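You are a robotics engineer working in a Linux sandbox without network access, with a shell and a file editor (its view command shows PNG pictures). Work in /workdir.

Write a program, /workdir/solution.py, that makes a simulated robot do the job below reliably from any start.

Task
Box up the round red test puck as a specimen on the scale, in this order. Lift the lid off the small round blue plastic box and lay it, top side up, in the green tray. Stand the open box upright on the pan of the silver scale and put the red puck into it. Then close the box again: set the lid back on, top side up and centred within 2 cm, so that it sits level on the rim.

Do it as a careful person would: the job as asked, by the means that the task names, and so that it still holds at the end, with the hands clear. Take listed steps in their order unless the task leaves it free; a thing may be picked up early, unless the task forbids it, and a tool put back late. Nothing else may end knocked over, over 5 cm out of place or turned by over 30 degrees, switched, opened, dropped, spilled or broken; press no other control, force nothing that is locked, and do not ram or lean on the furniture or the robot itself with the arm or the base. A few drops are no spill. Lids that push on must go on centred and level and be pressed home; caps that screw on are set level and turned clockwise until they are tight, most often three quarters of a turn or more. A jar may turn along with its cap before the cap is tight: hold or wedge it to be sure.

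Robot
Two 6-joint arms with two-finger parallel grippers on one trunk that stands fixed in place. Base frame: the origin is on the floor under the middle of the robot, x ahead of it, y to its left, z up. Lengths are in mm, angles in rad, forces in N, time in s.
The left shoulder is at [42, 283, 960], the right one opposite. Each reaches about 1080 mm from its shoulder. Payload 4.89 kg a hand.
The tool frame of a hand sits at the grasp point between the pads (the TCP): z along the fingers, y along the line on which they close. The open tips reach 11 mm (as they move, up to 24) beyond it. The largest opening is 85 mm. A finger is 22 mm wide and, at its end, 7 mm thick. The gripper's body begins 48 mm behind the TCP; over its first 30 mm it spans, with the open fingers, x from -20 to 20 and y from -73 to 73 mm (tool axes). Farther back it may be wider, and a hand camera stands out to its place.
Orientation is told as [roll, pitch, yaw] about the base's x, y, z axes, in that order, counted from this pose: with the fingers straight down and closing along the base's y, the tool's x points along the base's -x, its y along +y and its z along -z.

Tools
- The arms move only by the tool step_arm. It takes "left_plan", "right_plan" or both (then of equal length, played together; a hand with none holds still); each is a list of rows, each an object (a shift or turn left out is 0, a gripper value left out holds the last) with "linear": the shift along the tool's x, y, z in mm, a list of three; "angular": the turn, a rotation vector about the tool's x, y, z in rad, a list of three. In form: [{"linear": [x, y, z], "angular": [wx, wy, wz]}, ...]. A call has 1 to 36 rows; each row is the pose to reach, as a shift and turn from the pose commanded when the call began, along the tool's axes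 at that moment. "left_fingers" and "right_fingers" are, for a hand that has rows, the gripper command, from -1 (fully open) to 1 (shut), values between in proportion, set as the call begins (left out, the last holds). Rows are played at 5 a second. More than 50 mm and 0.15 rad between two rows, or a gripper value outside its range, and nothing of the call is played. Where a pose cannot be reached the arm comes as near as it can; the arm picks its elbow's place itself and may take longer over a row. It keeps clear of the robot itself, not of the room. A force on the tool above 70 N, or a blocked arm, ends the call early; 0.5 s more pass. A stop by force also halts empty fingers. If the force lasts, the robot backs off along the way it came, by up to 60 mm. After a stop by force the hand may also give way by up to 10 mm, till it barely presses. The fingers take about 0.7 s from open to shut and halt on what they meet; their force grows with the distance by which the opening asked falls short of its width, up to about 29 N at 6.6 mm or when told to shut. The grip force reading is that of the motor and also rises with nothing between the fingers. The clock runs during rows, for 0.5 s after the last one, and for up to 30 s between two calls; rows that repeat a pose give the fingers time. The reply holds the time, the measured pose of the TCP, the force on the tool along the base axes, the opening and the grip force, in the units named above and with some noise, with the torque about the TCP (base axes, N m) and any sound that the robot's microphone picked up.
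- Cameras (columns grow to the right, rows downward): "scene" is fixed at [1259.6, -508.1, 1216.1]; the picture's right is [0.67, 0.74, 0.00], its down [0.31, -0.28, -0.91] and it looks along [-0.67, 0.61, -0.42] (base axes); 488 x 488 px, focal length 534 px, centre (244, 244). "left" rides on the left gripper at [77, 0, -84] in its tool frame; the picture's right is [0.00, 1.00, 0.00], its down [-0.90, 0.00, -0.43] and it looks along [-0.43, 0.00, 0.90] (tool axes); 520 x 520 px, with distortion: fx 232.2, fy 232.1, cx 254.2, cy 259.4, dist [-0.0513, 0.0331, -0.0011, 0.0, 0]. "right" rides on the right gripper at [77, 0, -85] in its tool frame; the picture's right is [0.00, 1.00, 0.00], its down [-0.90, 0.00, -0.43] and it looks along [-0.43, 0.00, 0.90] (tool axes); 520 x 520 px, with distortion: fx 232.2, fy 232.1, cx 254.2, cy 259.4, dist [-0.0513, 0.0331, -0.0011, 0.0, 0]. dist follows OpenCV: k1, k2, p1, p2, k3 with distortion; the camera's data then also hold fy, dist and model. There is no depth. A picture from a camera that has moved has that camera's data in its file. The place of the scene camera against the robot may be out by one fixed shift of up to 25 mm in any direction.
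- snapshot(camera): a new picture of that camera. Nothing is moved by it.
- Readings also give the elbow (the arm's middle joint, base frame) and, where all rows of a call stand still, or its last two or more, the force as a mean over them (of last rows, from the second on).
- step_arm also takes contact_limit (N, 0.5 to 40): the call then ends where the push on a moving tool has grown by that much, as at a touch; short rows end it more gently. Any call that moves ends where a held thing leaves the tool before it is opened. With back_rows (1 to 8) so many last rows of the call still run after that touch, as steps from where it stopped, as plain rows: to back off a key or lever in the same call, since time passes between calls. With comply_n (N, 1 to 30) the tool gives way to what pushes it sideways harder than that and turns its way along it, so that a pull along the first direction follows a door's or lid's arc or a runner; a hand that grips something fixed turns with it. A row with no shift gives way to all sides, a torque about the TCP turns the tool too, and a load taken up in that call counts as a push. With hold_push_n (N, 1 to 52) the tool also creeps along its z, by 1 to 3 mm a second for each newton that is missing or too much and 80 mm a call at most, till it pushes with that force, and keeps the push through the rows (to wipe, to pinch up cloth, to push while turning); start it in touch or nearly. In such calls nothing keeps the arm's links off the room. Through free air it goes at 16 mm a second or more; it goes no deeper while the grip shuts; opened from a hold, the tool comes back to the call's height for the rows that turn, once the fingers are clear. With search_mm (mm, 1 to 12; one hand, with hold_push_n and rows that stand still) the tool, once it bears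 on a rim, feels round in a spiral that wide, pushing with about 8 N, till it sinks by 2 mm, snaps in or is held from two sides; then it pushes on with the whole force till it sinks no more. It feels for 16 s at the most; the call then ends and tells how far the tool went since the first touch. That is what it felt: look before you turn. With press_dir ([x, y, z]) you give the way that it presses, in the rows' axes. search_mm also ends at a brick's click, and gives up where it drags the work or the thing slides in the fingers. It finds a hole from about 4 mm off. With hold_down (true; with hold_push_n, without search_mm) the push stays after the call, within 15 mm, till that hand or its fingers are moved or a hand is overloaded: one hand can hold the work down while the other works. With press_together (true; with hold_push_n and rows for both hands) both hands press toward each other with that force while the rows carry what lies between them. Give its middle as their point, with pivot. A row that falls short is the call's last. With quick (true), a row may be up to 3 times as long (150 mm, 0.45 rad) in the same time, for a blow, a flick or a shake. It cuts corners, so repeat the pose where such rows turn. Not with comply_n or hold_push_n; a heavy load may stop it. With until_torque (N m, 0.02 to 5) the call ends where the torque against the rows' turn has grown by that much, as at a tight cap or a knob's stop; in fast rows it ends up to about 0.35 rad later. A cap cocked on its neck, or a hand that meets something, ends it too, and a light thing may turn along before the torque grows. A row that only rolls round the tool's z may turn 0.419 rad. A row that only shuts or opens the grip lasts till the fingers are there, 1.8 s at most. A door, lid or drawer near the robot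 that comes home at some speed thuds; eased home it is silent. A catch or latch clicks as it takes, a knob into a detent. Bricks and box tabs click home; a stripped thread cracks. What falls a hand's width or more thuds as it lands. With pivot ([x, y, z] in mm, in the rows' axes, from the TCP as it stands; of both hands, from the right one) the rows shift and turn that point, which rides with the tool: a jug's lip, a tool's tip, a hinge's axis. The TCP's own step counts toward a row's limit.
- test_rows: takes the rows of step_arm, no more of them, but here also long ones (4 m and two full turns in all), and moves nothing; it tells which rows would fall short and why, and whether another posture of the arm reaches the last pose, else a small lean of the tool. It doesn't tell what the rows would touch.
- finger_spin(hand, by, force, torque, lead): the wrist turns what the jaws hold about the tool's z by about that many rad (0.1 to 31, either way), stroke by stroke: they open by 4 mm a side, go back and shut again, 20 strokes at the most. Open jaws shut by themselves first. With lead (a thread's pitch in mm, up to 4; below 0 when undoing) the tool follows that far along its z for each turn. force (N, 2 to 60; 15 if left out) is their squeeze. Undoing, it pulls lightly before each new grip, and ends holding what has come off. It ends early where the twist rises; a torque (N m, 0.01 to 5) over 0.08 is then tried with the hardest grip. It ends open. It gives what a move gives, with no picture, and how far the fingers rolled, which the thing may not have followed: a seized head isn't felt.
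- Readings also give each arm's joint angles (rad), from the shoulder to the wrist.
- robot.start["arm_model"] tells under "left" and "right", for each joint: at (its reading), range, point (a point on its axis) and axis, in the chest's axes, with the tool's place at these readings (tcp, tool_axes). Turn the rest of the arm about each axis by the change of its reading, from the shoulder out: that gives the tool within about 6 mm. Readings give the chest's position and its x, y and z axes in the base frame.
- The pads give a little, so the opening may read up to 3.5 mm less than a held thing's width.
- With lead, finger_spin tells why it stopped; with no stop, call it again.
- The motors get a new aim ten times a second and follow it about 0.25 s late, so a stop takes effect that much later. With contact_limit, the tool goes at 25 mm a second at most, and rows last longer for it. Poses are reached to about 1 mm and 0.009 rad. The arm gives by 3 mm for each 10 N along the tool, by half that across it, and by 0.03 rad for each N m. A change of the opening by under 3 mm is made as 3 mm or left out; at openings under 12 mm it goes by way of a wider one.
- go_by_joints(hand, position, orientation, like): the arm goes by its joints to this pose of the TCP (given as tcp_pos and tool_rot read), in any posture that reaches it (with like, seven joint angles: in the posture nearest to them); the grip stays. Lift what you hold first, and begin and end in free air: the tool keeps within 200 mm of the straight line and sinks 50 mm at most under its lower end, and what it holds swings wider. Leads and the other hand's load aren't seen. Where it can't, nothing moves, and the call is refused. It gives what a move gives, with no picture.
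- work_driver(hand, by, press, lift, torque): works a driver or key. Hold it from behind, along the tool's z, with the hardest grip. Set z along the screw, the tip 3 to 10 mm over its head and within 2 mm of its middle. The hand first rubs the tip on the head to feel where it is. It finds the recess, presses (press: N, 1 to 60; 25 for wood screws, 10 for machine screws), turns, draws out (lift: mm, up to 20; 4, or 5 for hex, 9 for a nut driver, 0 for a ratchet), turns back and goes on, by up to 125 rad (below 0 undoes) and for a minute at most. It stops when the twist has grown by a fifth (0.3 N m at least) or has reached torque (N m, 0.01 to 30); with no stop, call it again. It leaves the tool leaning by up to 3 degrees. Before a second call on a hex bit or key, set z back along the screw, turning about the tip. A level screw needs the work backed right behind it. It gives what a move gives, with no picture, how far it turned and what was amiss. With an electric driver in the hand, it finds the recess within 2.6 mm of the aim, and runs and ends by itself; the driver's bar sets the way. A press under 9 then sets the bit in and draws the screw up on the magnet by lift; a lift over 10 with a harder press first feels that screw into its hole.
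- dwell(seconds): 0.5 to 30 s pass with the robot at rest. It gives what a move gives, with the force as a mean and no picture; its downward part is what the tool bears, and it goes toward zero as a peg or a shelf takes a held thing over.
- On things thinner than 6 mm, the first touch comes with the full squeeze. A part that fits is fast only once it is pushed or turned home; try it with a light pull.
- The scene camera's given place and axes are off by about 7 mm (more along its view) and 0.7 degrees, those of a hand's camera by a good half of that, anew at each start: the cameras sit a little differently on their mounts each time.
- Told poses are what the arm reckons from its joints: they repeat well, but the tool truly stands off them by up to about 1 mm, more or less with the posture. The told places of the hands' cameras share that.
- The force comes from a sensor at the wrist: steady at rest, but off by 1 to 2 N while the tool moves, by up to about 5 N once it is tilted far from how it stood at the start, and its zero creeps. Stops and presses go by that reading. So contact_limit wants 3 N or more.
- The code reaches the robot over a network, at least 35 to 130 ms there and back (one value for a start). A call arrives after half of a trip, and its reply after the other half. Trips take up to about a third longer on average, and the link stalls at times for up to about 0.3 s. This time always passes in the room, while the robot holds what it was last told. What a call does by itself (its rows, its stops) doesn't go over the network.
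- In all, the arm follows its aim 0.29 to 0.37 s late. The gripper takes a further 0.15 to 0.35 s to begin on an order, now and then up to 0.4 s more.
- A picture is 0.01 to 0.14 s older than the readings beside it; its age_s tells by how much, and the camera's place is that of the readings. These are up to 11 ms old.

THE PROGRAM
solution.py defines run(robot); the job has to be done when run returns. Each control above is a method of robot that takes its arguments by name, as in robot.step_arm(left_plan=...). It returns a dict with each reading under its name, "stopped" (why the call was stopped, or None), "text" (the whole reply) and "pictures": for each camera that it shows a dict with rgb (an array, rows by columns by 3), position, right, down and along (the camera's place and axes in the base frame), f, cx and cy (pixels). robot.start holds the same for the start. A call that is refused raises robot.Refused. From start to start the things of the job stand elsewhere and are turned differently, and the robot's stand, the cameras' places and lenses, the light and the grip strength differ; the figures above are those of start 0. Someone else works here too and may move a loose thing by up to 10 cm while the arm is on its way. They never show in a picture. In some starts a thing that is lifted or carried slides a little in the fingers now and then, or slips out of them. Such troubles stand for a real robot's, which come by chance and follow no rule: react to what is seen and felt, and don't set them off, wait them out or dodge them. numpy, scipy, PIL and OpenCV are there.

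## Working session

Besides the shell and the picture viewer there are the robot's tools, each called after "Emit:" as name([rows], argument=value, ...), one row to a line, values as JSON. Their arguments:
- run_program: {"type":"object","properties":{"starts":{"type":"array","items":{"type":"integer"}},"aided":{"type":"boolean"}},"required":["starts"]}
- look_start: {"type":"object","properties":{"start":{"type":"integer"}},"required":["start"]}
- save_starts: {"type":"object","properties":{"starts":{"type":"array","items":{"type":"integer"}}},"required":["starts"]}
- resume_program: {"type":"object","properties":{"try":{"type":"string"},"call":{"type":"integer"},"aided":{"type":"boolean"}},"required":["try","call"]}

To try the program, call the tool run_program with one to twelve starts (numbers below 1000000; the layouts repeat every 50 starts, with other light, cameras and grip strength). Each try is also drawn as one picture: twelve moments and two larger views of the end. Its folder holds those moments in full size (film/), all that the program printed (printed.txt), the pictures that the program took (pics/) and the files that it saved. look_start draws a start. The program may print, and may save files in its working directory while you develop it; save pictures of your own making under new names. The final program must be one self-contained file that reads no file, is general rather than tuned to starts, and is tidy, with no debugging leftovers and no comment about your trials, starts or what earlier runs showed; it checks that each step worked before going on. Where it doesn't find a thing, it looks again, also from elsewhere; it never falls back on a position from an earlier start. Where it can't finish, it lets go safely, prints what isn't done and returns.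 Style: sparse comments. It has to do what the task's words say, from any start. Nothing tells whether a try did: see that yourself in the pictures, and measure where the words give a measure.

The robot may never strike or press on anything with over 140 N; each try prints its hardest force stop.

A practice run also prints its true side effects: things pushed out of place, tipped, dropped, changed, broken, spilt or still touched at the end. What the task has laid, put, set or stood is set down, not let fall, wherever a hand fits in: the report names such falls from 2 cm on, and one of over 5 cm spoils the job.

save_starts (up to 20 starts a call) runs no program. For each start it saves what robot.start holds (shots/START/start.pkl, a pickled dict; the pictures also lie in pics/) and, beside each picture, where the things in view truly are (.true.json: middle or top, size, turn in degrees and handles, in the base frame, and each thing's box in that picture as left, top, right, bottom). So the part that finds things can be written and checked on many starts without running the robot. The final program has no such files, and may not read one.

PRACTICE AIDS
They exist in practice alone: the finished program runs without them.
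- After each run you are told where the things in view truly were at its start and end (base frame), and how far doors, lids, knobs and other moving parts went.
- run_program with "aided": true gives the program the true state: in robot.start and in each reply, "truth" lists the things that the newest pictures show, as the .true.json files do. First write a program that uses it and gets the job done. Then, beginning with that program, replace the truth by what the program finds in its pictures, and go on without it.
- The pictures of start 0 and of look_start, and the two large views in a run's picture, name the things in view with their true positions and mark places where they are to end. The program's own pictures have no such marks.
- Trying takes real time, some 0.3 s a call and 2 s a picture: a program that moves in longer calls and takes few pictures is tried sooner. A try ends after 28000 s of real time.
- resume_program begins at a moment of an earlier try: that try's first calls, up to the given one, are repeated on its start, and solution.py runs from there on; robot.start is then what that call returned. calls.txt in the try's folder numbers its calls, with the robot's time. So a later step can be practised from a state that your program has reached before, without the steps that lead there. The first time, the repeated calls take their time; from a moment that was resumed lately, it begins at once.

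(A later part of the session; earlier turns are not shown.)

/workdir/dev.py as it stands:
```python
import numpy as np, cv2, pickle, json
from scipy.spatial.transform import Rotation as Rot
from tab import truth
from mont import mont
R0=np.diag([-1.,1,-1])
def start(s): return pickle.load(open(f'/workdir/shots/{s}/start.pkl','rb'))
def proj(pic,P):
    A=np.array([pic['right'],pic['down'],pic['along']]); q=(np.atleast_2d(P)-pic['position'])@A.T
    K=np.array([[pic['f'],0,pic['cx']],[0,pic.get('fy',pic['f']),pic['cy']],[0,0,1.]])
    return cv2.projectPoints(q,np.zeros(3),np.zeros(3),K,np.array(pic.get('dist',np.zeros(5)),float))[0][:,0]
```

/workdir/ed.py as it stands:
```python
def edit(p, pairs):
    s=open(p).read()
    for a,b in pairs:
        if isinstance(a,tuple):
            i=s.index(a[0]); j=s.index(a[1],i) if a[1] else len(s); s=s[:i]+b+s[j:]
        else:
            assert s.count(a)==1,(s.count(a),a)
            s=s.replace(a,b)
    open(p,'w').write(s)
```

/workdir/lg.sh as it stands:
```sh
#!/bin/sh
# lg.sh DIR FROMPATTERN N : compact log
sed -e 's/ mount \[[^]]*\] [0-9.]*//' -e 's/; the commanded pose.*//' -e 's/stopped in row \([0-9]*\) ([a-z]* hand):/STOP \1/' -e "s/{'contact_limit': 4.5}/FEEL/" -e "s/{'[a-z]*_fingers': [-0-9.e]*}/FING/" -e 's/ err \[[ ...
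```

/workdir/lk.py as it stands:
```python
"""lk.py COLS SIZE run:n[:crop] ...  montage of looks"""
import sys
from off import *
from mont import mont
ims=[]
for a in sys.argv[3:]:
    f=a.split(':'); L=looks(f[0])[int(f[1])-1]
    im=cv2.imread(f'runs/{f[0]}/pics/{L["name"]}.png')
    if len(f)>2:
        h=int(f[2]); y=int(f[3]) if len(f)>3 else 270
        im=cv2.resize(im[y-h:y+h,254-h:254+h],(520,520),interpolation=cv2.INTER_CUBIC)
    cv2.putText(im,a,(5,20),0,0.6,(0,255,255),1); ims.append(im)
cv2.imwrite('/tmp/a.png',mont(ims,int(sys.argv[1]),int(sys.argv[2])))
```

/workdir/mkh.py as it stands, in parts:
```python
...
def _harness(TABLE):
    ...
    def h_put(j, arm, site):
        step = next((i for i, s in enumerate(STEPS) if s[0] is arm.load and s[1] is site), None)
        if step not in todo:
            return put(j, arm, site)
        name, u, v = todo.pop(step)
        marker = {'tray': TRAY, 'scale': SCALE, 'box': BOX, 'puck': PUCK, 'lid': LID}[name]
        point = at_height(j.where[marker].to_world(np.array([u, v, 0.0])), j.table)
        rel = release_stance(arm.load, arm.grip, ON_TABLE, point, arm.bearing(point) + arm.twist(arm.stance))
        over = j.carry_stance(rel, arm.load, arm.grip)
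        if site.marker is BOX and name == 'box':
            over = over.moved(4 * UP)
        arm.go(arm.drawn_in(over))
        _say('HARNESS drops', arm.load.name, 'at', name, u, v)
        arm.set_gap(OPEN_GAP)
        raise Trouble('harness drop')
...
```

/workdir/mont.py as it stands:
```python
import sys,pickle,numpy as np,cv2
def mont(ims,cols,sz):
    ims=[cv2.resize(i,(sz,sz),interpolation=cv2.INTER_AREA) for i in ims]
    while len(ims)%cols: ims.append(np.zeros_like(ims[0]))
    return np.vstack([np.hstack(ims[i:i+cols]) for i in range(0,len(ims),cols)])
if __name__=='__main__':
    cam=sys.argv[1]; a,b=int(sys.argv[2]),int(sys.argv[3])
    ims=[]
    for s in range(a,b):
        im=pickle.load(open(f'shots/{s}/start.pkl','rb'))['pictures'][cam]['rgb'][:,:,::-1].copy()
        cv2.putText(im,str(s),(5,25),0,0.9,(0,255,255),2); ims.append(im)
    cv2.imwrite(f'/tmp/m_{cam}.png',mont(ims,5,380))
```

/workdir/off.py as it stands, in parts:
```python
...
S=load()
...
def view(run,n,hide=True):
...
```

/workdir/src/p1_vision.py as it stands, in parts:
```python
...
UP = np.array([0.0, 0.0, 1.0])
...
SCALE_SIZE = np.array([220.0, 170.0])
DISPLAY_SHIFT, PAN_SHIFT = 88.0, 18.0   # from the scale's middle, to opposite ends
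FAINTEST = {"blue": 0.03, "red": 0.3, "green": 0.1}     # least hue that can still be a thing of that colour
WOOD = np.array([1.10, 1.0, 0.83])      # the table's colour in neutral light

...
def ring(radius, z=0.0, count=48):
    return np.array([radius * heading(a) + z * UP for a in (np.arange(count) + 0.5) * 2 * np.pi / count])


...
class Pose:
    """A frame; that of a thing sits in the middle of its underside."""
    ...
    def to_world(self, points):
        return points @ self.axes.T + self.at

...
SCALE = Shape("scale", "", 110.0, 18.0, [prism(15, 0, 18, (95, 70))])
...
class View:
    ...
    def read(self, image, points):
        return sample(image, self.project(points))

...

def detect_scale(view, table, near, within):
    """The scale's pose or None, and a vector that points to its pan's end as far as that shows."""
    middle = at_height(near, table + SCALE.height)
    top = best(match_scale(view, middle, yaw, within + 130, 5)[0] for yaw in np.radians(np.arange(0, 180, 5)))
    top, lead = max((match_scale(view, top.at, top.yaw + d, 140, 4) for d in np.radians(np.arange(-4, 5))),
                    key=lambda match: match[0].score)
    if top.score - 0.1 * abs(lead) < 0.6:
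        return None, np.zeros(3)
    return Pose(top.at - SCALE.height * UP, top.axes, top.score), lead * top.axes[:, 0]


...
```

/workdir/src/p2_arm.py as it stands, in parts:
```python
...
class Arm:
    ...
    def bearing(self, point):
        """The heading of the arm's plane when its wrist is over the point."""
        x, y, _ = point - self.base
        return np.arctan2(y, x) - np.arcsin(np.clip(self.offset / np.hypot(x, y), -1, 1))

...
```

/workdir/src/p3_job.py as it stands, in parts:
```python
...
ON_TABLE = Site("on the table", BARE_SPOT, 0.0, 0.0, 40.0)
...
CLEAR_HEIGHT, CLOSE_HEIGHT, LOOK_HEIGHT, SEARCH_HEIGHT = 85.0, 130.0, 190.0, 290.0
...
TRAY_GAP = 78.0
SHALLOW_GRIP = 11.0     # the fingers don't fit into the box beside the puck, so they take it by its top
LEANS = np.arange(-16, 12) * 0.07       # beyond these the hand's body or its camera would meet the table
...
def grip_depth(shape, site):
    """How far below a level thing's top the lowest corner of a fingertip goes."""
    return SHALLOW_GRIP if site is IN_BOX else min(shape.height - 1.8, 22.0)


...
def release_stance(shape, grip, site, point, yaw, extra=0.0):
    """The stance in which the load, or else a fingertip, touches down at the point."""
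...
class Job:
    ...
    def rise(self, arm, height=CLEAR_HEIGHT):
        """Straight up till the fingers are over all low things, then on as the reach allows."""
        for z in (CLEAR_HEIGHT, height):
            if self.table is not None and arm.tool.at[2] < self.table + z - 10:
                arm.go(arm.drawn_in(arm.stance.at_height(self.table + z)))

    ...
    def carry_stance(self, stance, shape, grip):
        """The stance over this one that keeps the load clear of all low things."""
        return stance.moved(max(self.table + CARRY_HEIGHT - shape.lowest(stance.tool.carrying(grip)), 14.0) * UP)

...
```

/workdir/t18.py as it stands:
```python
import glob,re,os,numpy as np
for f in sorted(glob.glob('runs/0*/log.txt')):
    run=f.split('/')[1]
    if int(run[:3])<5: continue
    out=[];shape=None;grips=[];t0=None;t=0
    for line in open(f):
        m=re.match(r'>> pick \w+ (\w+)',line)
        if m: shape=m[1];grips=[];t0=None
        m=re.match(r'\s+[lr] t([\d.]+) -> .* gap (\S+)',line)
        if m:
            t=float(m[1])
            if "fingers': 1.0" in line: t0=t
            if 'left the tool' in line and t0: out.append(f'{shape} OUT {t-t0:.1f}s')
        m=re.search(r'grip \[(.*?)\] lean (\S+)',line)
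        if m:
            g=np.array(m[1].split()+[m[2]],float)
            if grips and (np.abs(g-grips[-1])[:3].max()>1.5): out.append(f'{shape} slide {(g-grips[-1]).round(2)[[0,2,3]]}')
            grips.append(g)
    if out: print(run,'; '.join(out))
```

```bash
cd /workdir && python3 t18.py | tail -3; for r in 014_start36 014_start37 014_start84; do echo "== $r"; ./lg.sh $r "put [lr]" 1 >/dev/null; ./lg.sh $r ">> transfer box" 1000 | cut -c1-150 | grep "seen box\|sight in\|sight on the box\|seen scale\|grip\|STOP\|>> transfer" ; done
```

```text
014_start36 lid slide [-0.1  -3.6  -0.01]
014_start37 puck slide [-1.3   4.   -0.04]
014_start84 lid slide [ 0.  -4.3  0. ]
== 014_start36
>> transfer box on the pan
 seen scale [774.2 187.4 759.3] tilt 0.00 s 0.71
 seen box [756.6 -93.1 759.3] tilt 0.00 s 0.95
 look 17 left grip [-0.3 0. 26.2] lean -0.000 s 0.88
 look 18 left grip [-0.3 0. 26.2] lean -0.000 s 0.88
 l t79.7 -> [786.2 200.7 803.3] yaw -0.11 lean -0.00 gap 63.7 F [0.5, -0.2, 1.1] FEEL STOP 7 touch
 seen box [786.3 200. 777.3] tilt 0.00 s 0.90
 seen scale [774.2 187.4 759.3] tilt 0.00 s 0.71
>> transfer puck in the box
 look 23 left grip [ 2.6 0. 25.8] lean 0.208 s 0.99
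 look 24 left grip [ 2.6 0. 25.8] lean 0.208 s 0.99
 sight in the box [786.1 201.1 777.3] tilt 0.00 s 0.83
 look 25 left grip [ 3.7 -0. 24.3] lean 0.192 s 0.93
 l t114.6 -> [785.3 201.2 830.3] yaw -0.26 lean 0.19 gap 49.1 F [0.8, 0.1, 0.6] FEEL STOP 7 touch
 seen box [787.3 205.9 777.3] tilt 0.00 s 0.88
>> transfer lid on the box
 look 30 left grip [ 0.9 0. 18.4] lean 0.005 s 0.86
 look 31 left grip [ 0.9 0. 18.4] lean 0.005 s 0.86
 sight on the box [786.4 206.1 777.3] tilt 0.00 s 1.00
 look 32 left grip [ 0.9 0. 18.4] lean 0.005 s 0.86
 l t154.4 -> [786.3 205.2 825.5] yaw -1.92 lean 0.01 gap 68.1 F [0.4, -0.2, 0.7] FEEL STOP 8 touch
== 014_start37
>> transfer box on the pan
 seen scale [776.3 184.2 761.7] tilt 0.00 s 0.84
 seen box [756. -91.4 761.7] tilt 0.00 s 0.99
 look 17 left grip [-0.3 0. 26.3] lean -0.005 s 0.96
 look 18 left grip [-0.3 0. 26.3] lean -0.005 s 0.96
 l t82.9 -> [787.2 197.7 805.7] yaw 0.16 lean -0.00 gap 62.7 F [-0.4, -0.1, 1.0] FEEL STOP 7 touch
 seen box [786.9 198.2 779.7] tilt 0.00 s 0.97
 seen scale [772.4 187.4 761.7] tilt 0.00 s 0.75
>> transfer puck in the box
>> transfer puck in the box
 look 25 right grip [ 3.2 0. 26.6] lean 0.281 s 1.00
 look 26 right grip [ 1.9 -0.3 30.6] lean 0.244 s 0.93
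 sight in the box [787.5 196.6 779.7] tilt 0.00 s 1.00
 look 27 right grip [ 1.9 -0.3 30.6] lean 0.244 s 0.93
 r t128.1 -> [782.1 194.2 831.4] yaw 0.56 lean 0.25 gap 48.8 F [0.3, 0.0, 0.5] FEEL STOP 9 touch
 seen box [781.8 189. 779.7] tilt 0.00 s 1.00
>> transfer lid on the box
 look 32 left grip [-1.3 -0.2 14.9] lean 0.002 s 0.93
 look 33 left grip [-1.3 -0.2 14.9] lean 0.002 s 0.93
 sight on the box [782.7 190.3 779.7] tilt 0.00 s 1.00
 look 34 left grip [-1.3 -0.2 14.9] lean 0.002 s 0.93
 l t168.8 -> [781.3 190.5 822.7] yaw 0.00 lean 0.01 gap 68.9 F [-0.8, 0.0, 1.9] FEEL STOP 9 touch
== 014_start84
>> transfer box on the pan
 seen scale [772.3 187.3 759.8] tilt 0.00 s 0.89
 seen box [755.8 -92.1 759.8] tilt 0.00 s 1.00
 look 17 left grip [-0.5 0. 25.1] lean 0.000 s 0.90
 look 18 left grip [-0.5 0. 25.1] lean 0.000 s 0.90
 l t80.8 -> [769.2 184.1 803.2] yaw -0.14 lean -0.00 gap 63.6 F [-0.6, -0.1, 1.0] FEEL STOP 7 touch
 seen box [769.1 183.5 777.8] tilt 0.00 s 0.99
 seen scale [772.3 187.3 759.8] tilt 0.00 s 0.87
>> transfer puck in the box
 look 23 right grip [-1.8 0. 26. ] lean -0.140 s 1.00
 look 24 right grip [-1.8 0. 26. ] lean -0.140 s 1.00
 sight in the box [770. 183.6 777.8] tilt 0.00 s 0.95
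 look 25 right grip [-1.8 0. 26. ] lean -0.140 s 1.00
 r t121.0 -> [768.5 183.2 830.2] yaw -2.93 lean -0.14 gap 49.2 F [-0.5, -0.3, 1.4] FEEL STOP 7 touch
 seen box [770.5 181.9 777.8] tilt 0.00 s 0.91
>> transfer lid on the box
 look 30 left grip [ 0.2 0. 18. ] lean 0.005 s 0.96
 look 31 left grip [ 0.2 -0. 13.7] lean 0.007 s 0.90
 sight on the box [770.5 179. 777.8] tilt 0.00 s 1.00
 look 32 left grip [ 0.2 -0. 13.7] lean 0.007 s 0.90
 l t169.6 -> [770.9 178.7 821. ] yaw 1.11 lean 0.01 gap 68.0 F [0.3, -0.4, 0.8] FEEL STOP 8 touch
```

```bash
cd /workdir && for r in runs/01[34]*; do echo $r $(grep -o "pan \[.*" $r/log.txt | awk 'NR==1||NR==3||NR==5||NR==7' | tr -d '\n'); done; grep -n "seen scale" -B1 runs/014_start84/log.txt | cut -c1-100; python3 lk.py 3 440 014_start84:1 014_start84:13 014_start84:19
```

```text
runs/013_start22 pan [0.7 0.7 0. ]pan [0.7 0.7 0. ]pan [0.7 0.8 0. ]pan [738.7 224.6 760.2] tilt 0.00 s 0.82
runs/013_start35 pan [0.9 1. 0. ]pan [0.9 1. 0. ]pan [771.8 188.7 760.2] tilt 0.00 s 0.73pan [0.8 0.9 0. ]
runs/013_start36 pan [1.1 1.2 0. ]pan [1.2 1.2 0. ]pan [774.2 187.4 759.2] tilt 0.00 s 0.72pan [1.3 1.4 0. ]
runs/013_start37 pan [0.4 0.4 0. ]pan [0.8 0.9 0. ]pan [771. 188.9 761.5] tilt 0.00 s 0.82pan [1.2 1.3 0. ]
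runs/013_start38 pan [0.6 0.6 0. ]pan [0.9 1. 0. ]pan [1.3 1.4 0. ]pan [1.7 1.8 0. ]
runs/013_start39 pan [0.8 0.9 0. ]pan [1. 1.2 0. ]pan [737.2 223.3 759.7] tilt 0.00 s 0.85pan [1.2 1.4 0. ]
runs/013_start81 pan [0.9 1. 0. ]pan [1.3 1.4 0. ]pan [737.9 222.5 759.8] tilt 0.00 s 0.90pan [1.7 1.9 0. ]
runs/013_start82 pan [1.5 1.7 0. ]pan [1.4 1.5 0. ]pan [773.2 258.4 759.6] tilt 0.00 s 0.79pan [1.3 1.4 0. ]
runs/013_start83 pan [0.8 0.9 0. ]pan [1.1 1.2 0. ]pan [774.8 187.1 759.6] tilt 0.00 s 0.88pan [1.4 1.6 0. ]
runs/013_start84 pan [-0.3 -0.3 0. ]pan [-0.2 -0.2 0. ]pan [772.3 187.3 759.7] tilt 0.00 s 0.89pan [-0.1 -0.1 0. ]
runs/014_start36 pan [1.1 1.2 0. ]pan [1.2 1.2 0. ]pan [774.2 187.4 759.3] tilt 0.00 s 0.71pan [1.3 1.3 0. ]
runs/014_start37 pan [0.4 0.4 0. ]pan [0.8 0.9 0. ]pan [776.3 184.2 761.7] tilt 0.00 s 0.84pan [1.2 1.3 0. ]
runs/014_start84 pan [-0.3 -0.3 0. ]pan [-0.2 -0.2 0. ]pan [772.3 187.3 759.8] tilt 0.00 s 0.89pan [-0.1 -0.1 0. ]
11-  seen tray [413.3  30.6 771.2] tilt 0.00 s 0.81
12:  seen scale [765.3 186.7 764.9] tilt 0.00 s 0.78
13:  seen scale None
14:  seen scale [758.3 178.2 764.9] tilt 0.00 s 0.93
--
67-  look 13 left mount [ 76.3  -0.9 -85.1] 1.00 
68:  seen scale [772.3 187.3 759.8] tilt 0.00 s 0.89
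--
97-  seen box [769.1 183.5 777.8] tilt 0.00 s 0.99
98:  seen scale [772.3 187.3 759.8] tilt 0.00 s 0.87
```

View /tmp/a.png

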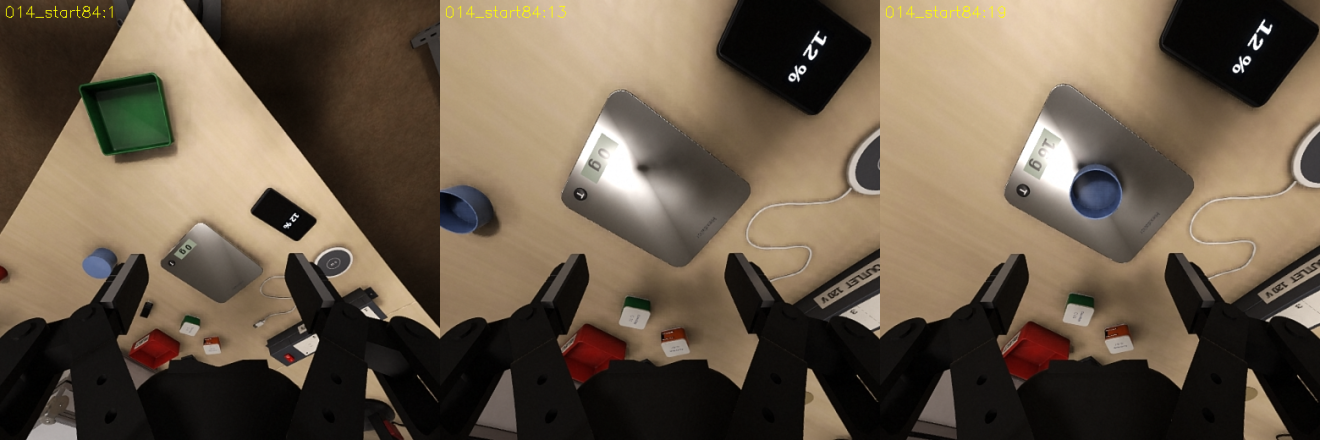

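```bash
cd /workdir && cat t7.py | head -40; cat > t19.py <<'E'
from off import *
import sys
from multiprocessing import Pool
def btn(v,pt):
    inner,outer=(pt+S.ring(r,0,12) for r in (6,18))
    if v.read(v.clear,outer).min()<0.99: return 0.0
    return float(np.clip(2-2*np.median(v.read(v.level,inner))/np.median(v.read(v.level,outer)),0,1))
def one(run):
    out=[]; n=0; lines=open(f'runs/{run}/log.txt').read().split('\n'); k=0
    for i,l in enumerate(lines):
        m=re.match(r'\s+look (\d+)',l)
        if m: n=int(m[1])
        m=re.match(r'\s+seen scale \[(.*?)\]',l)
        if m and n>2 and k<2:
            k+=1
            at=np.array(m[1].split(),float); v=view(run,n)[0]
            p,side=S.detect_scale(v,at[2],at,60)
            if p is None: continue
            s=np.sign(p.axes[:,0]@[.67,.74,0])
            out.append('%.1f/%.1f/%.1f'%(side@[.67,.74,0],btn(v,p.to_world(np.array([-85*s,-55*s,18]))),btn(v,p.to_world(np.array([85*s,55*s,18])))))
    return run+' '+' '.join(out)
runs=[os.path.basename(r) for r in sorted(glob.glob('runs/00[78]*')+glob.glob('runs/013*'))]
with Pool(4) as p:
    for r in p.imap(one,runs): print(r)
E
python3 t19.py
```

```text
from dev import *
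import solution as S, time
class Rb:
    class Refused(Exception): pass
ims=[]
for s in range(40):
    r=Rb();r.start=start(s);T=truth(s);t0=time.time()
    j=S.Job(r);j.search=lambda sh:None
    j.survey();line=f'{s} table {j.table:.0f} mounts {j.arms[0].mount.score:.2f} {j.arms[1].mount.score:.2f}'
    for sp,n in ((S.CLOSED_BOX,'round tin'),(S.PUCK,'test puck'),(S.TRAY,'parts tray'),(S.SCALE,'parts scale pan')):
        c=[t for t in json.load(open(f'shots/{s}/pics/000_scene.true.json'))['things'] if t['name']==n and (n!='parts tray' or t['centre'][0]<800)][0]
        p=j.where[sp];c=c.get('centre') or c['top']
        at=p and (j.centre(S.ON_PAN) if sp is S.SCALE else p.at)
        line+=f' | {sp.name} '+(f'{np.hypot(*(at[:2]-c[:2])):3.0f} {p.score:.2f}' if p else 'NONE')
    print(line,'%.1fs'%(time.time()-t0))
    if s in (1,7,8,14,17,3):
        for v in j.views: ims.append(np.hstack([v.rgb[:,:,::-1].astype(np.uint8)]));ims.append(cv2.cvtColor(np.clip(v.tabletop*200,0,255).astype(np.uint8),cv2.COLOR_GRAY2BGR))
cv2.imwrite('/tmp/a.png',mont(ims,6,320))
007_start10 -0.2/0.8/0.0 -0.1/1.0/0.0
007_start11 0.4/0.4/0.1 0.4/0.6/0.1
007_start12 0.5/1.0/0.0 0.4/1.0/0.0
007_start13 0.3/1.0/0.0 0.7/0.3/0.0
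007_start14 0.3/1.0/0.0 0.5/1.0/0.0
007_start15 0.5/0.9/0.0 0.8/0.4/0.0
007_start16 0.6/0.9/0.0 0.6/0.9/0.0
007_start17 0.4/1.0/0.0 0.4/1.0/0.0
007_start18 0.5/1.0/0.0 0.4/0.7/0.0
007_start7 0.3/1.0/0.0 0.1/0.6/0.0
007_start8 0.6/1.0/0.0 0.5/1.0/0.0
007_start9 0.5/0.7/0.1 0.4/0.9/0.0
008_start19 0.5/0.8/0.0 0.5/0.9/0.1
008_start20 0.4/0.7/0.0 0.5/0.5/0.0
008_start21 0.3/1.0/0.0 0.4/1.0/0.0
008_start22 0.0/1.0/0.0 0.1/1.0/0.0
008_start23 0.2/1.0/0.0 0.4/1.0/0.0
008_start24 0.5/1.0/0.0 0.5/1.0/0.0
013_start22 -0.1/1.0/0.0 0.1/1.0/0.0
013_start35 0.0/0.7/0.0 -0.1/1.0/0.1
013_start36 0.1/0.7/0.0 0.2/0.6/0.0
013_start37 0.6/0.5/0.0 0.6/0.8/0.0
013_start38 0.5/1.0/0.0 0.4/1.0/0.0
013_start39 0.4/0.9/0.0 0.3/0.8/0.0
013_start81 0.5/0.8/0.0 0.6/0.9/0.0
013_start82 -0.3/1.0/0.0 -0.2/1.0/0.0
013_start83 0.4/0.7/0.0 0.6/0.8/0.0
013_start84 0.3/0.9/0.0 0.2/1.0/0.0
```

```bash
cd /workdir && cat > /tmp/e.py <<'E'
import sys; sys.path.insert(0,'/workdir')
from ed import edit
edit('/workdir/src/p1_vision.py',[
('''DISPLAY_SHIFT, PAN_SHIFT = 88.0, 18.0   # from the scale's middle, to opposite ends
''','''DISPLAY_SHIFT, PAN_SHIFT = 88.0, 18.0   # from the scale's middle, to opposite ends
BUTTON = np.array([-85.0, -55.0, 18.0])     # the scale's black one, with x towards the pan
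'''),
('''def detect_scale(view''','''def dark_spot(view, point):
    """From 0 to 1, how much darker a small level spot is than its surround."""
    if view.read(view.clear, point + ring(18)).min() < 0.99:
        return 0.0
    inner, outer = (np.median(view.read(view.level, point + ring(radius))) for radius in (6, 18))
    return np.clip(2 - 2 * inner / outer, 0, 1)


def detect_scale(view'''),
('''    return Pose(top.at - SCALE.height * UP, top.axes, top.score), lead * top.axes[:, 0]
''','''    pose = Pose(top.at - SCALE.height * UP, top.axes, top.score)
    lead += sum(sign * dark_spot(view, pose.to_world(BUTTON * [sign, sign, 1])) for sign in (1, -1))
    return pose, lead * pose.axes[:, 0]
'''),
])
edit('/workdir/src/p3_job.py',[
("SHALLOW_GRIP = 11.0     # the fingers don't fit into the box beside the puck, so they take it by its top",
 "PUCK_GRIP = 16.0        # the fingers don't fit into the box beside the puck, so they take it no deeper"),
('return SHALLOW_GRIP if','return PUCK_GRIP if')])
edit('/workdir/mkh.py',[
('name, u, v = todo.pop(step)','name, u, v, *lean = todo.pop(step)'),
("        over = j.carry_stance(rel, arm.load, arm.grip)\n","""        if lean:
            rel = release_stance(arm.load, arm.grip, ON_TABLE, point, arm.bearing(point), lean[0] - rel.lean)
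            j.rise(arm, CLOSE_HEIGHT)
        over = j.carry_stance(rel, arm.load, arm.grip)
""")])
E
python3 /tmp/e.py; ./build.sh final; python3 t7.py | awk '{print $1,$(NF-2),$(NF-1)}' | tr '\n' ';'; cat > scen.py <<'E'
SCEN={
26:{0:('tray',48,0),2:('box',0,0,-1.12)},
27:{1:('scale',0,-88,-1.12),2:('box',-20,0),3:('tray',0,-42)},
35:{0:('tray',0,0,-1.12),1:('scale',0,0,-1.12),2:('box',0,70,-1.12),3:('box',0,0,-1.0)},
36:{0:('tray',0,50),1:('box',20,20,0.7),2:('box',4,0,-1.0),3:('box',-60,0,-1.12)},
}
E
python3 mkh.py
```

```text
0 4 1.08;1 6 1.01;2 6 1.09;3 3 1.01;4 16 0.96;5 2 1.10;6 3 1.07;7 2 1.07;8 3 0.95;9 9 0.99;10 2 1.05;11 9 1.17;12 6 0.98;13 4 1.02;14 6 1.13;15 5 1.01;16 6 1.04;17 6 0.98;18 1 1.03;19 2 1.07;20 4 1.01;21 1 1.05;22 4 1.07;23 4 1.04;24 2 1.04;25 10 0.91;26 1 1.01;27 6 1.02;28 2 1.11;29 3 1.02;30 48 0.93;31 1 1.06;32 5 1.08;33 4 1.12;34 4 1.09;35 6 0.99;36 5 1.06;37 5 1.05;38 2 1.02;39 3 1.04;
```

Emit:
run_program(starts=[26,27,35,36], aided=true)

```text
start 26: the program ran to its end; ended at 270 s after 152 calls; force stops 0; side effects: none; picture: runs/015_start26/film.png
truly, at the start (base frame, mm): tin lid middle [757.0, -92.0, 795.0], turned -45.0 degrees; parts tray middle [461.0, 93.0, 780.0], turned 169.0 degrees; round tin middle [757.0, -92.0, 775.0], turned -45.0 degrees; parts scale pan top [786.0, 201.0, 778.0], turned -42.0 degrees; test puck middle [1003.0, -353.0, 772.0], turned 62.0 degrees; parts scale middle [774.0, 187.0, 769.0], turned -42.0 degrees; parts scale tare button middle [758.0, 87.0, 779.0], slid to -0.0 (shut 0.0, open 2.0); phone middle [636.0, 354.0, 764.0], turned -33.0 degrees; pad cord middle [887.0, 387.0, 762.0]; charging pad middle [771.0, 502.0, 764.0], turned -45.0 degrees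; usb charger middle [1001.0, 117.0, 775.0], turned -25.0 degrees
truly, at the end (base frame, mm): tin lid middle [784.0, 201.0, 813.0], turned -49.0 degrees; parts tray middle [402.0, 154.0, 780.0], turned 169.0 degrees; round tin middle [784.0, 201.0, 793.0], turned -24.0 degrees; parts scale pan top [786.0, 201.0, 778.0], turned -42.0 degrees; phone middle [636.0, 354.0, 764.0], turned -33.0 degrees; charging pad middle [771.0, 502.0, 764.0], turned -45.0 degrees
truly, parts that move: parts scale tare button slides from 0 (shut) to 2 (open) mm: -0 at the start, -0 to -0 on the way, -0 at the end; brass insert slides from 0 (shut) to 5 (open) mm: 0 at the start, 0 to 0 on the way, 0 at the end; green charger prongs turns from 0 (shut) to 90 (open) degrees: 0 at the start, 0 to 0 on the way, 0 at the end; orange charger prongs turns from 0 (shut) to 90 (open) degrees: 0 at the start, 0 to 0 on the way, 0 at the end; left case latch turns from 0 (shut) to 80 (open) degrees: 0 at the start, 0 to 0 on the way, 0 at the end; carrying handle turns from 0 (shut) to 90 (open) degrees: 0 at the start, 0 to 0 on the way, 0 at the end; case lid turns from 0 (shut) to 102 (open) degrees: -0 at the start, -0 to -0 on the way, -0 at the end
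Trying again: the lid slipped out of the fingers.
Trying again: harness drop.
Done: the puck is boxed up on the scale.

start 27: the program ran to its end; ended at 435 s after 247 calls; force stops 0; side effects: none; picture: runs/015_start27/film.png
truly, at the start (base frame, mm): tin lid middle [686.0, -92.0, 795.0], turned -45.0 degrees; parts tray middle [427.0, -65.0, 780.0], turned -57.0 degrees; round tin middle [686.0, -92.0, 775.0], turned -45.0 degrees; parts scale pan top [716.0, 201.0, 778.0], turned -42.0 degrees; test puck middle [731.0, -222.0, 772.0], turned 148.0 degrees; brass insert middle [731.0, -222.0, 781.0], slid to 0.0 (shut 0.0, open 5.0); phone middle [566.0, 354.0, 764.0], turned -33.0 degrees; parts scale middle [703.0, 188.0, 769.0], turned -42.0 degrees; parts scale tare button middle [687.0, 87.0, 779.0], slid to -0.0 (shut 0.0, open 2.0); left case latch middle [1051.0, -283.0, 894.0], turned to 0.0 degrees (shut 0.0, open 80.0); charging pad middle [700.0, 502.0, 764.0], turned -45.0 degrees; pad cord middle [816.0, 388.0, 762.0]
truly, at the end (base frame, mm): tin lid middle [715.0, 204.0, 813.0], turned 124.0 degrees; parts tray middle [426.0, -65.0, 780.0], turned -57.0 degrees; round tin middle [716.0, 204.0, 793.0], turned -25.0 degrees; parts scale pan top [716.0, 201.0, 778.0], turned -42.0 degrees; phone middle [566.0, 354.0, 764.0], turned -33.0 degrees; charging pad middle [700.0, 502.0, 764.0], turned -45.0 degrees; parts scale middle [703.0, 188.0, 769.0], turned -42.0 degrees
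truly, parts that move: brass insert slides from 0 (shut) to 5 (open) mm: 0 at the start, 0 to 0 on the way, 0 at the end; parts scale tare button slides from 0 (shut) to 2 (open) mm: -0 at the start, -0 to -0 on the way, -0 at the end; left case latch turns from 0 (shut) to 80 (open) degrees: 0 at the start, 0 to 0 on the way, 0 at the end; green charger prongs turns from 0 (shut) to 90 (open) degrees: 0 at the start, 0 to 0 on the way, 0 at the end; orange charger prongs turns from 0 (shut) to 90 (open) degrees: 0 at the start, 0 to 0 on the way, 0 at the end; outlet switch turns from -12 (shut) to 12 (open) degrees: -12 at the start, -12 to -12 on the way, -12 at the end
Trying again: harness drop.
Trying again: the right arm didn't get there (out of reach).
Trying again: the puck isn't between the fingers.
Trying again: harness drop.
Trying again: harness drop.
Done: the puck is boxed up on the scale.

start 35: the program ran to its end; ended at 370 s after 216 calls; force stops 0; side effects: none; picture: runs/015_start35/film.png
truly, at the start (base frame, mm): tin lid middle [757.0, -92.0, 795.0], turned -45.0 degrees; parts tray middle [525.0, 124.0, 780.0], turned 24.0 degrees; round tin middle [757.0, -92.0, 775.0], turned -45.0 degrees; parts scale pan top [786.0, 201.0, 778.0], turned -42.0 degrees; test puck middle [868.0, -336.0, 772.0], turned 141.0 degrees; brass insert middle [868.0, -336.0, 781.0], slid to 0.0 (shut 0.0, open 5.0); phone middle [636.0, 354.0, 764.0], turned -33.0 degrees; parts scale tare button middle [758.0, 87.0, 779.0], slid to -0.0 (shut 0.0, open 2.0); parts scale middle [774.0, 188.0, 769.0], turned -42.0 degrees
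truly, at the end (base frame, mm): tin lid middle [783.0, 202.0, 813.0], turned -137.0 degrees; parts tray middle [525.0, 124.0, 780.0], turned 24.0 degrees; round tin middle [783.0, 201.0, 793.0], turned 35.0 degrees; parts scale pan top [786.0, 201.0, 778.0], turned -42.0 degrees; phone middle [636.0, 354.0, 764.0], turned -33.0 degrees; charging pad middle [771.0, 502.0, 764.0], turned -45.0 degrees
truly, parts that move: brass insert slides from 0 (shut) to 5 (open) mm: 0 at the start, 0 to 0 on the way, 0 at the end; parts scale tare button slides from 0 (shut) to 2 (open) mm: -0 at the start, -0 to -0 on the way, -0 at the end; green charger prongs turns from 0 (shut) to 90 (open) degrees: 0 at the start, 0 to 0 on the way, 0 at the end; orange charger prongs turns from 0 (shut) to 90 (open) degrees: 0 at the start, 0 to 0 on the way, 0 at the end; left case latch turns from 0 (shut) to 80 (open) degrees: 0 at the start, 0 to 0 on the way, 0 at the end
Trying again: harness drop.
Trying again: the fingers couldn't get at the lid.
Trying again: harness drop.
Trying again: harness drop.
Trying again: harness drop.
Done: the puck is boxed up on the scale.

start 36: the program ran to its end; ended at 360 s after 215 calls; force stops 0; side effects: none; picture: runs/015_start36/film.png
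truly, at the start (base frame, mm): tin lid middle [757.0, -92.0, 795.0], turned -45.0 degrees; parts tray middle [431.0, 26.0, 780.0], turned -8.0 degrees; round tin middle [757.0, -92.0, 775.0], turned -45.0 degrees; parts scale pan top [786.0, 201.0, 778.0], turned -42.0 degrees; test puck middle [726.0, -273.0, 772.0], turned 75.0 degrees; brass insert middle [726.0, -273.0, 781.0], slid to 0.0 (shut 0.0, open 5.0); parts scale tare button middle [758.0, 87.0, 779.0], slid to -0.0 (shut 0.0, open 2.0); parts scale middle [774.0, 188.0, 769.0], turned -42.0 degrees; phone middle [636.0, 354.0, 764.0], turned -33.0 degrees
truly, at the end (base frame, mm): tin lid middle [787.0, 201.0, 813.0], turned 31.0 degrees; parts tray middle [431.0, 26.0, 780.0], turned -8.0 degrees; round tin middle [786.0, 202.0, 793.0], turned -20.0 degrees; parts scale pan top [786.0, 201.0, 778.0], turned -42.0 degrees; phone middle [636.0, 354.0, 764.0], turned -33.0 degrees; charging pad middle [771.0, 502.0, 764.0], turned -45.0 degrees
truly, parts that move: brass insert slides from 0 (shut) to 5 (open) mm: 0 at the start, 0 to 0 on the way, 0 at the end; parts scale tare button slides from 0 (shut) to 2 (open) mm: -0 at the start, -0 to -0 on the way, -0 at the end; green charger prongs turns from 0 (shut) to 90 (open) degrees: 0 at the start, 0 to 0 on the way, 0 at the end; orange charger prongs turns from 0 (shut) to 90 (open) degrees: 0 at the start, 0 to 0 on the way, 0 at the end; left case latch turns from 0 (shut) to 80 (open) degrees: 0 at the start, 0 to 0 on the way, 0 at the end
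Trying again: harness drop.
Trying again: harness drop.
Trying again: the puck slipped out of the fingers.
Trying again: harness drop.
Done: the puck is boxed up on the scale.
```

```bash
cd /workdir && for r in 015_start26 015_start27 015_start35 015_start36; do echo "== $r"; ./lg.sh $r ">> transfer" 2000 | cut -c1-130 | grep "HARNESS\|TRUTH\|>> drag\|!! transfer\|blocked\|>> search" | uniq; done; ./lg.sh 015_start27 ">> transfer" 2000 | cut -c1-170 | grep -B10 -A3 -m1 "out of reach"
```

```text
== 015_start26
!! transfer the lid slipped out of the fingers
 TRUTH [592.0, 1.0, 765.0] 0 est [5.920e+02 4.000e-01 7.645e+02]
HARNESS drops puck at box 0 0
!! transfer harness drop
 TRUTH [438.0, -22.0, 772.0] 0 est [438.5 -21.4 770.5]
 TRUTH puck [786.0, 202.0, 792.0] 0 box [784.0, 201.0, 793.0]
== 015_start27
HARNESS drops box at scale 0 -88
!! transfer harness drop
!! transfer the right arm didn't get there (out of reach)
 TRUTH [509.0, -14.0, 775.0] 0 est [509.2 -14. 775.4]
!! transfer the puck isn't between the fingers
 TRUTH [690.0, -286.0, 772.0] 0 est [ 690.6 -285.9 771.4]
HARNESS drops puck at box -20 0
!! transfer harness drop
 TRUTH puck [697.0, 202.0, 820.0] 0 box [716.0, 201.0, 793.0]
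 TRUTH [697.0, 202.0, 820.0] 0 est [696.5 201.8 821. ]
 TRUTH [697.0, 202.0, 820.0] 0 est [697. 201.5 820.3]
 TRUTH puck [716.0, 208.0, 792.0] 0 box [716.0, 204.0, 793.0]
HARNESS drops lid at tray 0 -42
!! transfer harness drop
 TRUTH [412.0, -74.0, 769.0] 180 est [412. -73.9 769.4]
 TRUTH [322.0, 46.0, 824.0] 180 est [321.7 45.6 765.4]
 TRUTH [344.0, 61.0, 765.0] 0 est [343.8 60.1 765.4]
== 015_start35
HARNESS drops lid at tray 0 0
!! transfer harness drop
 TRUTH [501.0, 117.0, 769.0] 0 est [500.9 116.8 769.2]
>> drag left lid
!! transfer the fingers couldn't get at the lid
 TRUTH [514.0, 120.0, 769.0] 0 est [513.4 120.5 769.2]
HARNESS drops box at scale 0 0
!! transfer harness drop
 TRUTH [592.0, 221.0, 775.0] 0 est [591.7 221.4 775.2]
HARNESS drops puck at box 0 70
!! transfer harness drop
 TRUTH [410.0, -1.0, 777.0] 180 est [410.2 -1.1 776.9]
 TRUTH [410.0, -1.0, 777.0] 180 est [ 4.098e+02 -5.000e-01 7.770e+02]
 TRUTH puck [783.0, 202.0, 797.0] 180 box [783.0, 201.0, 793.0]
HARNESS drops lid at box 0 0
!! transfer harness drop
 TRUTH [635.0, 223.0, 765.0] 0 est [634.8 222.5 765.2]
== 015_start36
HARNESS drops lid at tray 0 50
!! transfer harness drop
 TRUTH [433.0, 53.0, 788.0] 36 est [433.2 53.2 787.7]
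HARNESS drops box at box 20 20
!! transfer harness drop
 TRUTH [796.0, -83.0, 775.0] 0 est [796.9 -83.2 774.3]
!! transfer the puck slipped out of the fingers
 TRUTH [646.0, -102.0, 777.0] 180 est [ 646.5 -102.2 775.8]
 TRUTH puck [786.0, 203.0, 797.0] 180 box [786.0, 202.0, 793.0]
HARNESS drops lid at box -60 0
!! transfer harness drop
 TRUTH [629.0, 216.0, 765.0] 0 est [629.6 215.6 764.3]
 r t68.6 -> [684.9 -90.9 845.6] yaw 0.29 lean 0.07 gap 63.6 F [0.0, -0.2, -1.0] 
 look 17 right grip [ 1.3 0. 26.8] lean 0.070 s 1.00
 r t70.3 -> [685.1 -90.5 890.2] yaw 0.29 lean 0.07 gap 63.6 F [-0.1, -0.2, -0.9] 
 r t73.6 -> [542.7 1. 858.4] yaw 0.51 lean -1.12 gap 63.6 F [0.8, 0.7, 0.2] 
HARNESS drops box at scale 0 -88
 r t74.9 -> [542.8 1. 858.1] yaw 0.51 lean -1.12 gap 85.2 F [0.9, 0.8, 0.1] FING 
!! transfer harness drop
>> transfer box on the pan
 r t77.5 -> [543.2 1.5 890.1] yaw 0.51 lean -1.12 gap 85.2 F [0.3, 0.9, 0.0] 
 r t79.0 -> [574. 36.8 901.2] yaw 0.53 lean -0.89 gap 85.2 F [0.3, 1.1, 0.3] 
!! transfer the right arm didn't get there (out of reach)
>> transfer box on the pan
 r t81.8 -> [704.5 186.3 951.3] yaw 0.60 lean -0.00 gap 85.2 F [0.0, 0.5, -0.4] 
 look 18 right 
```

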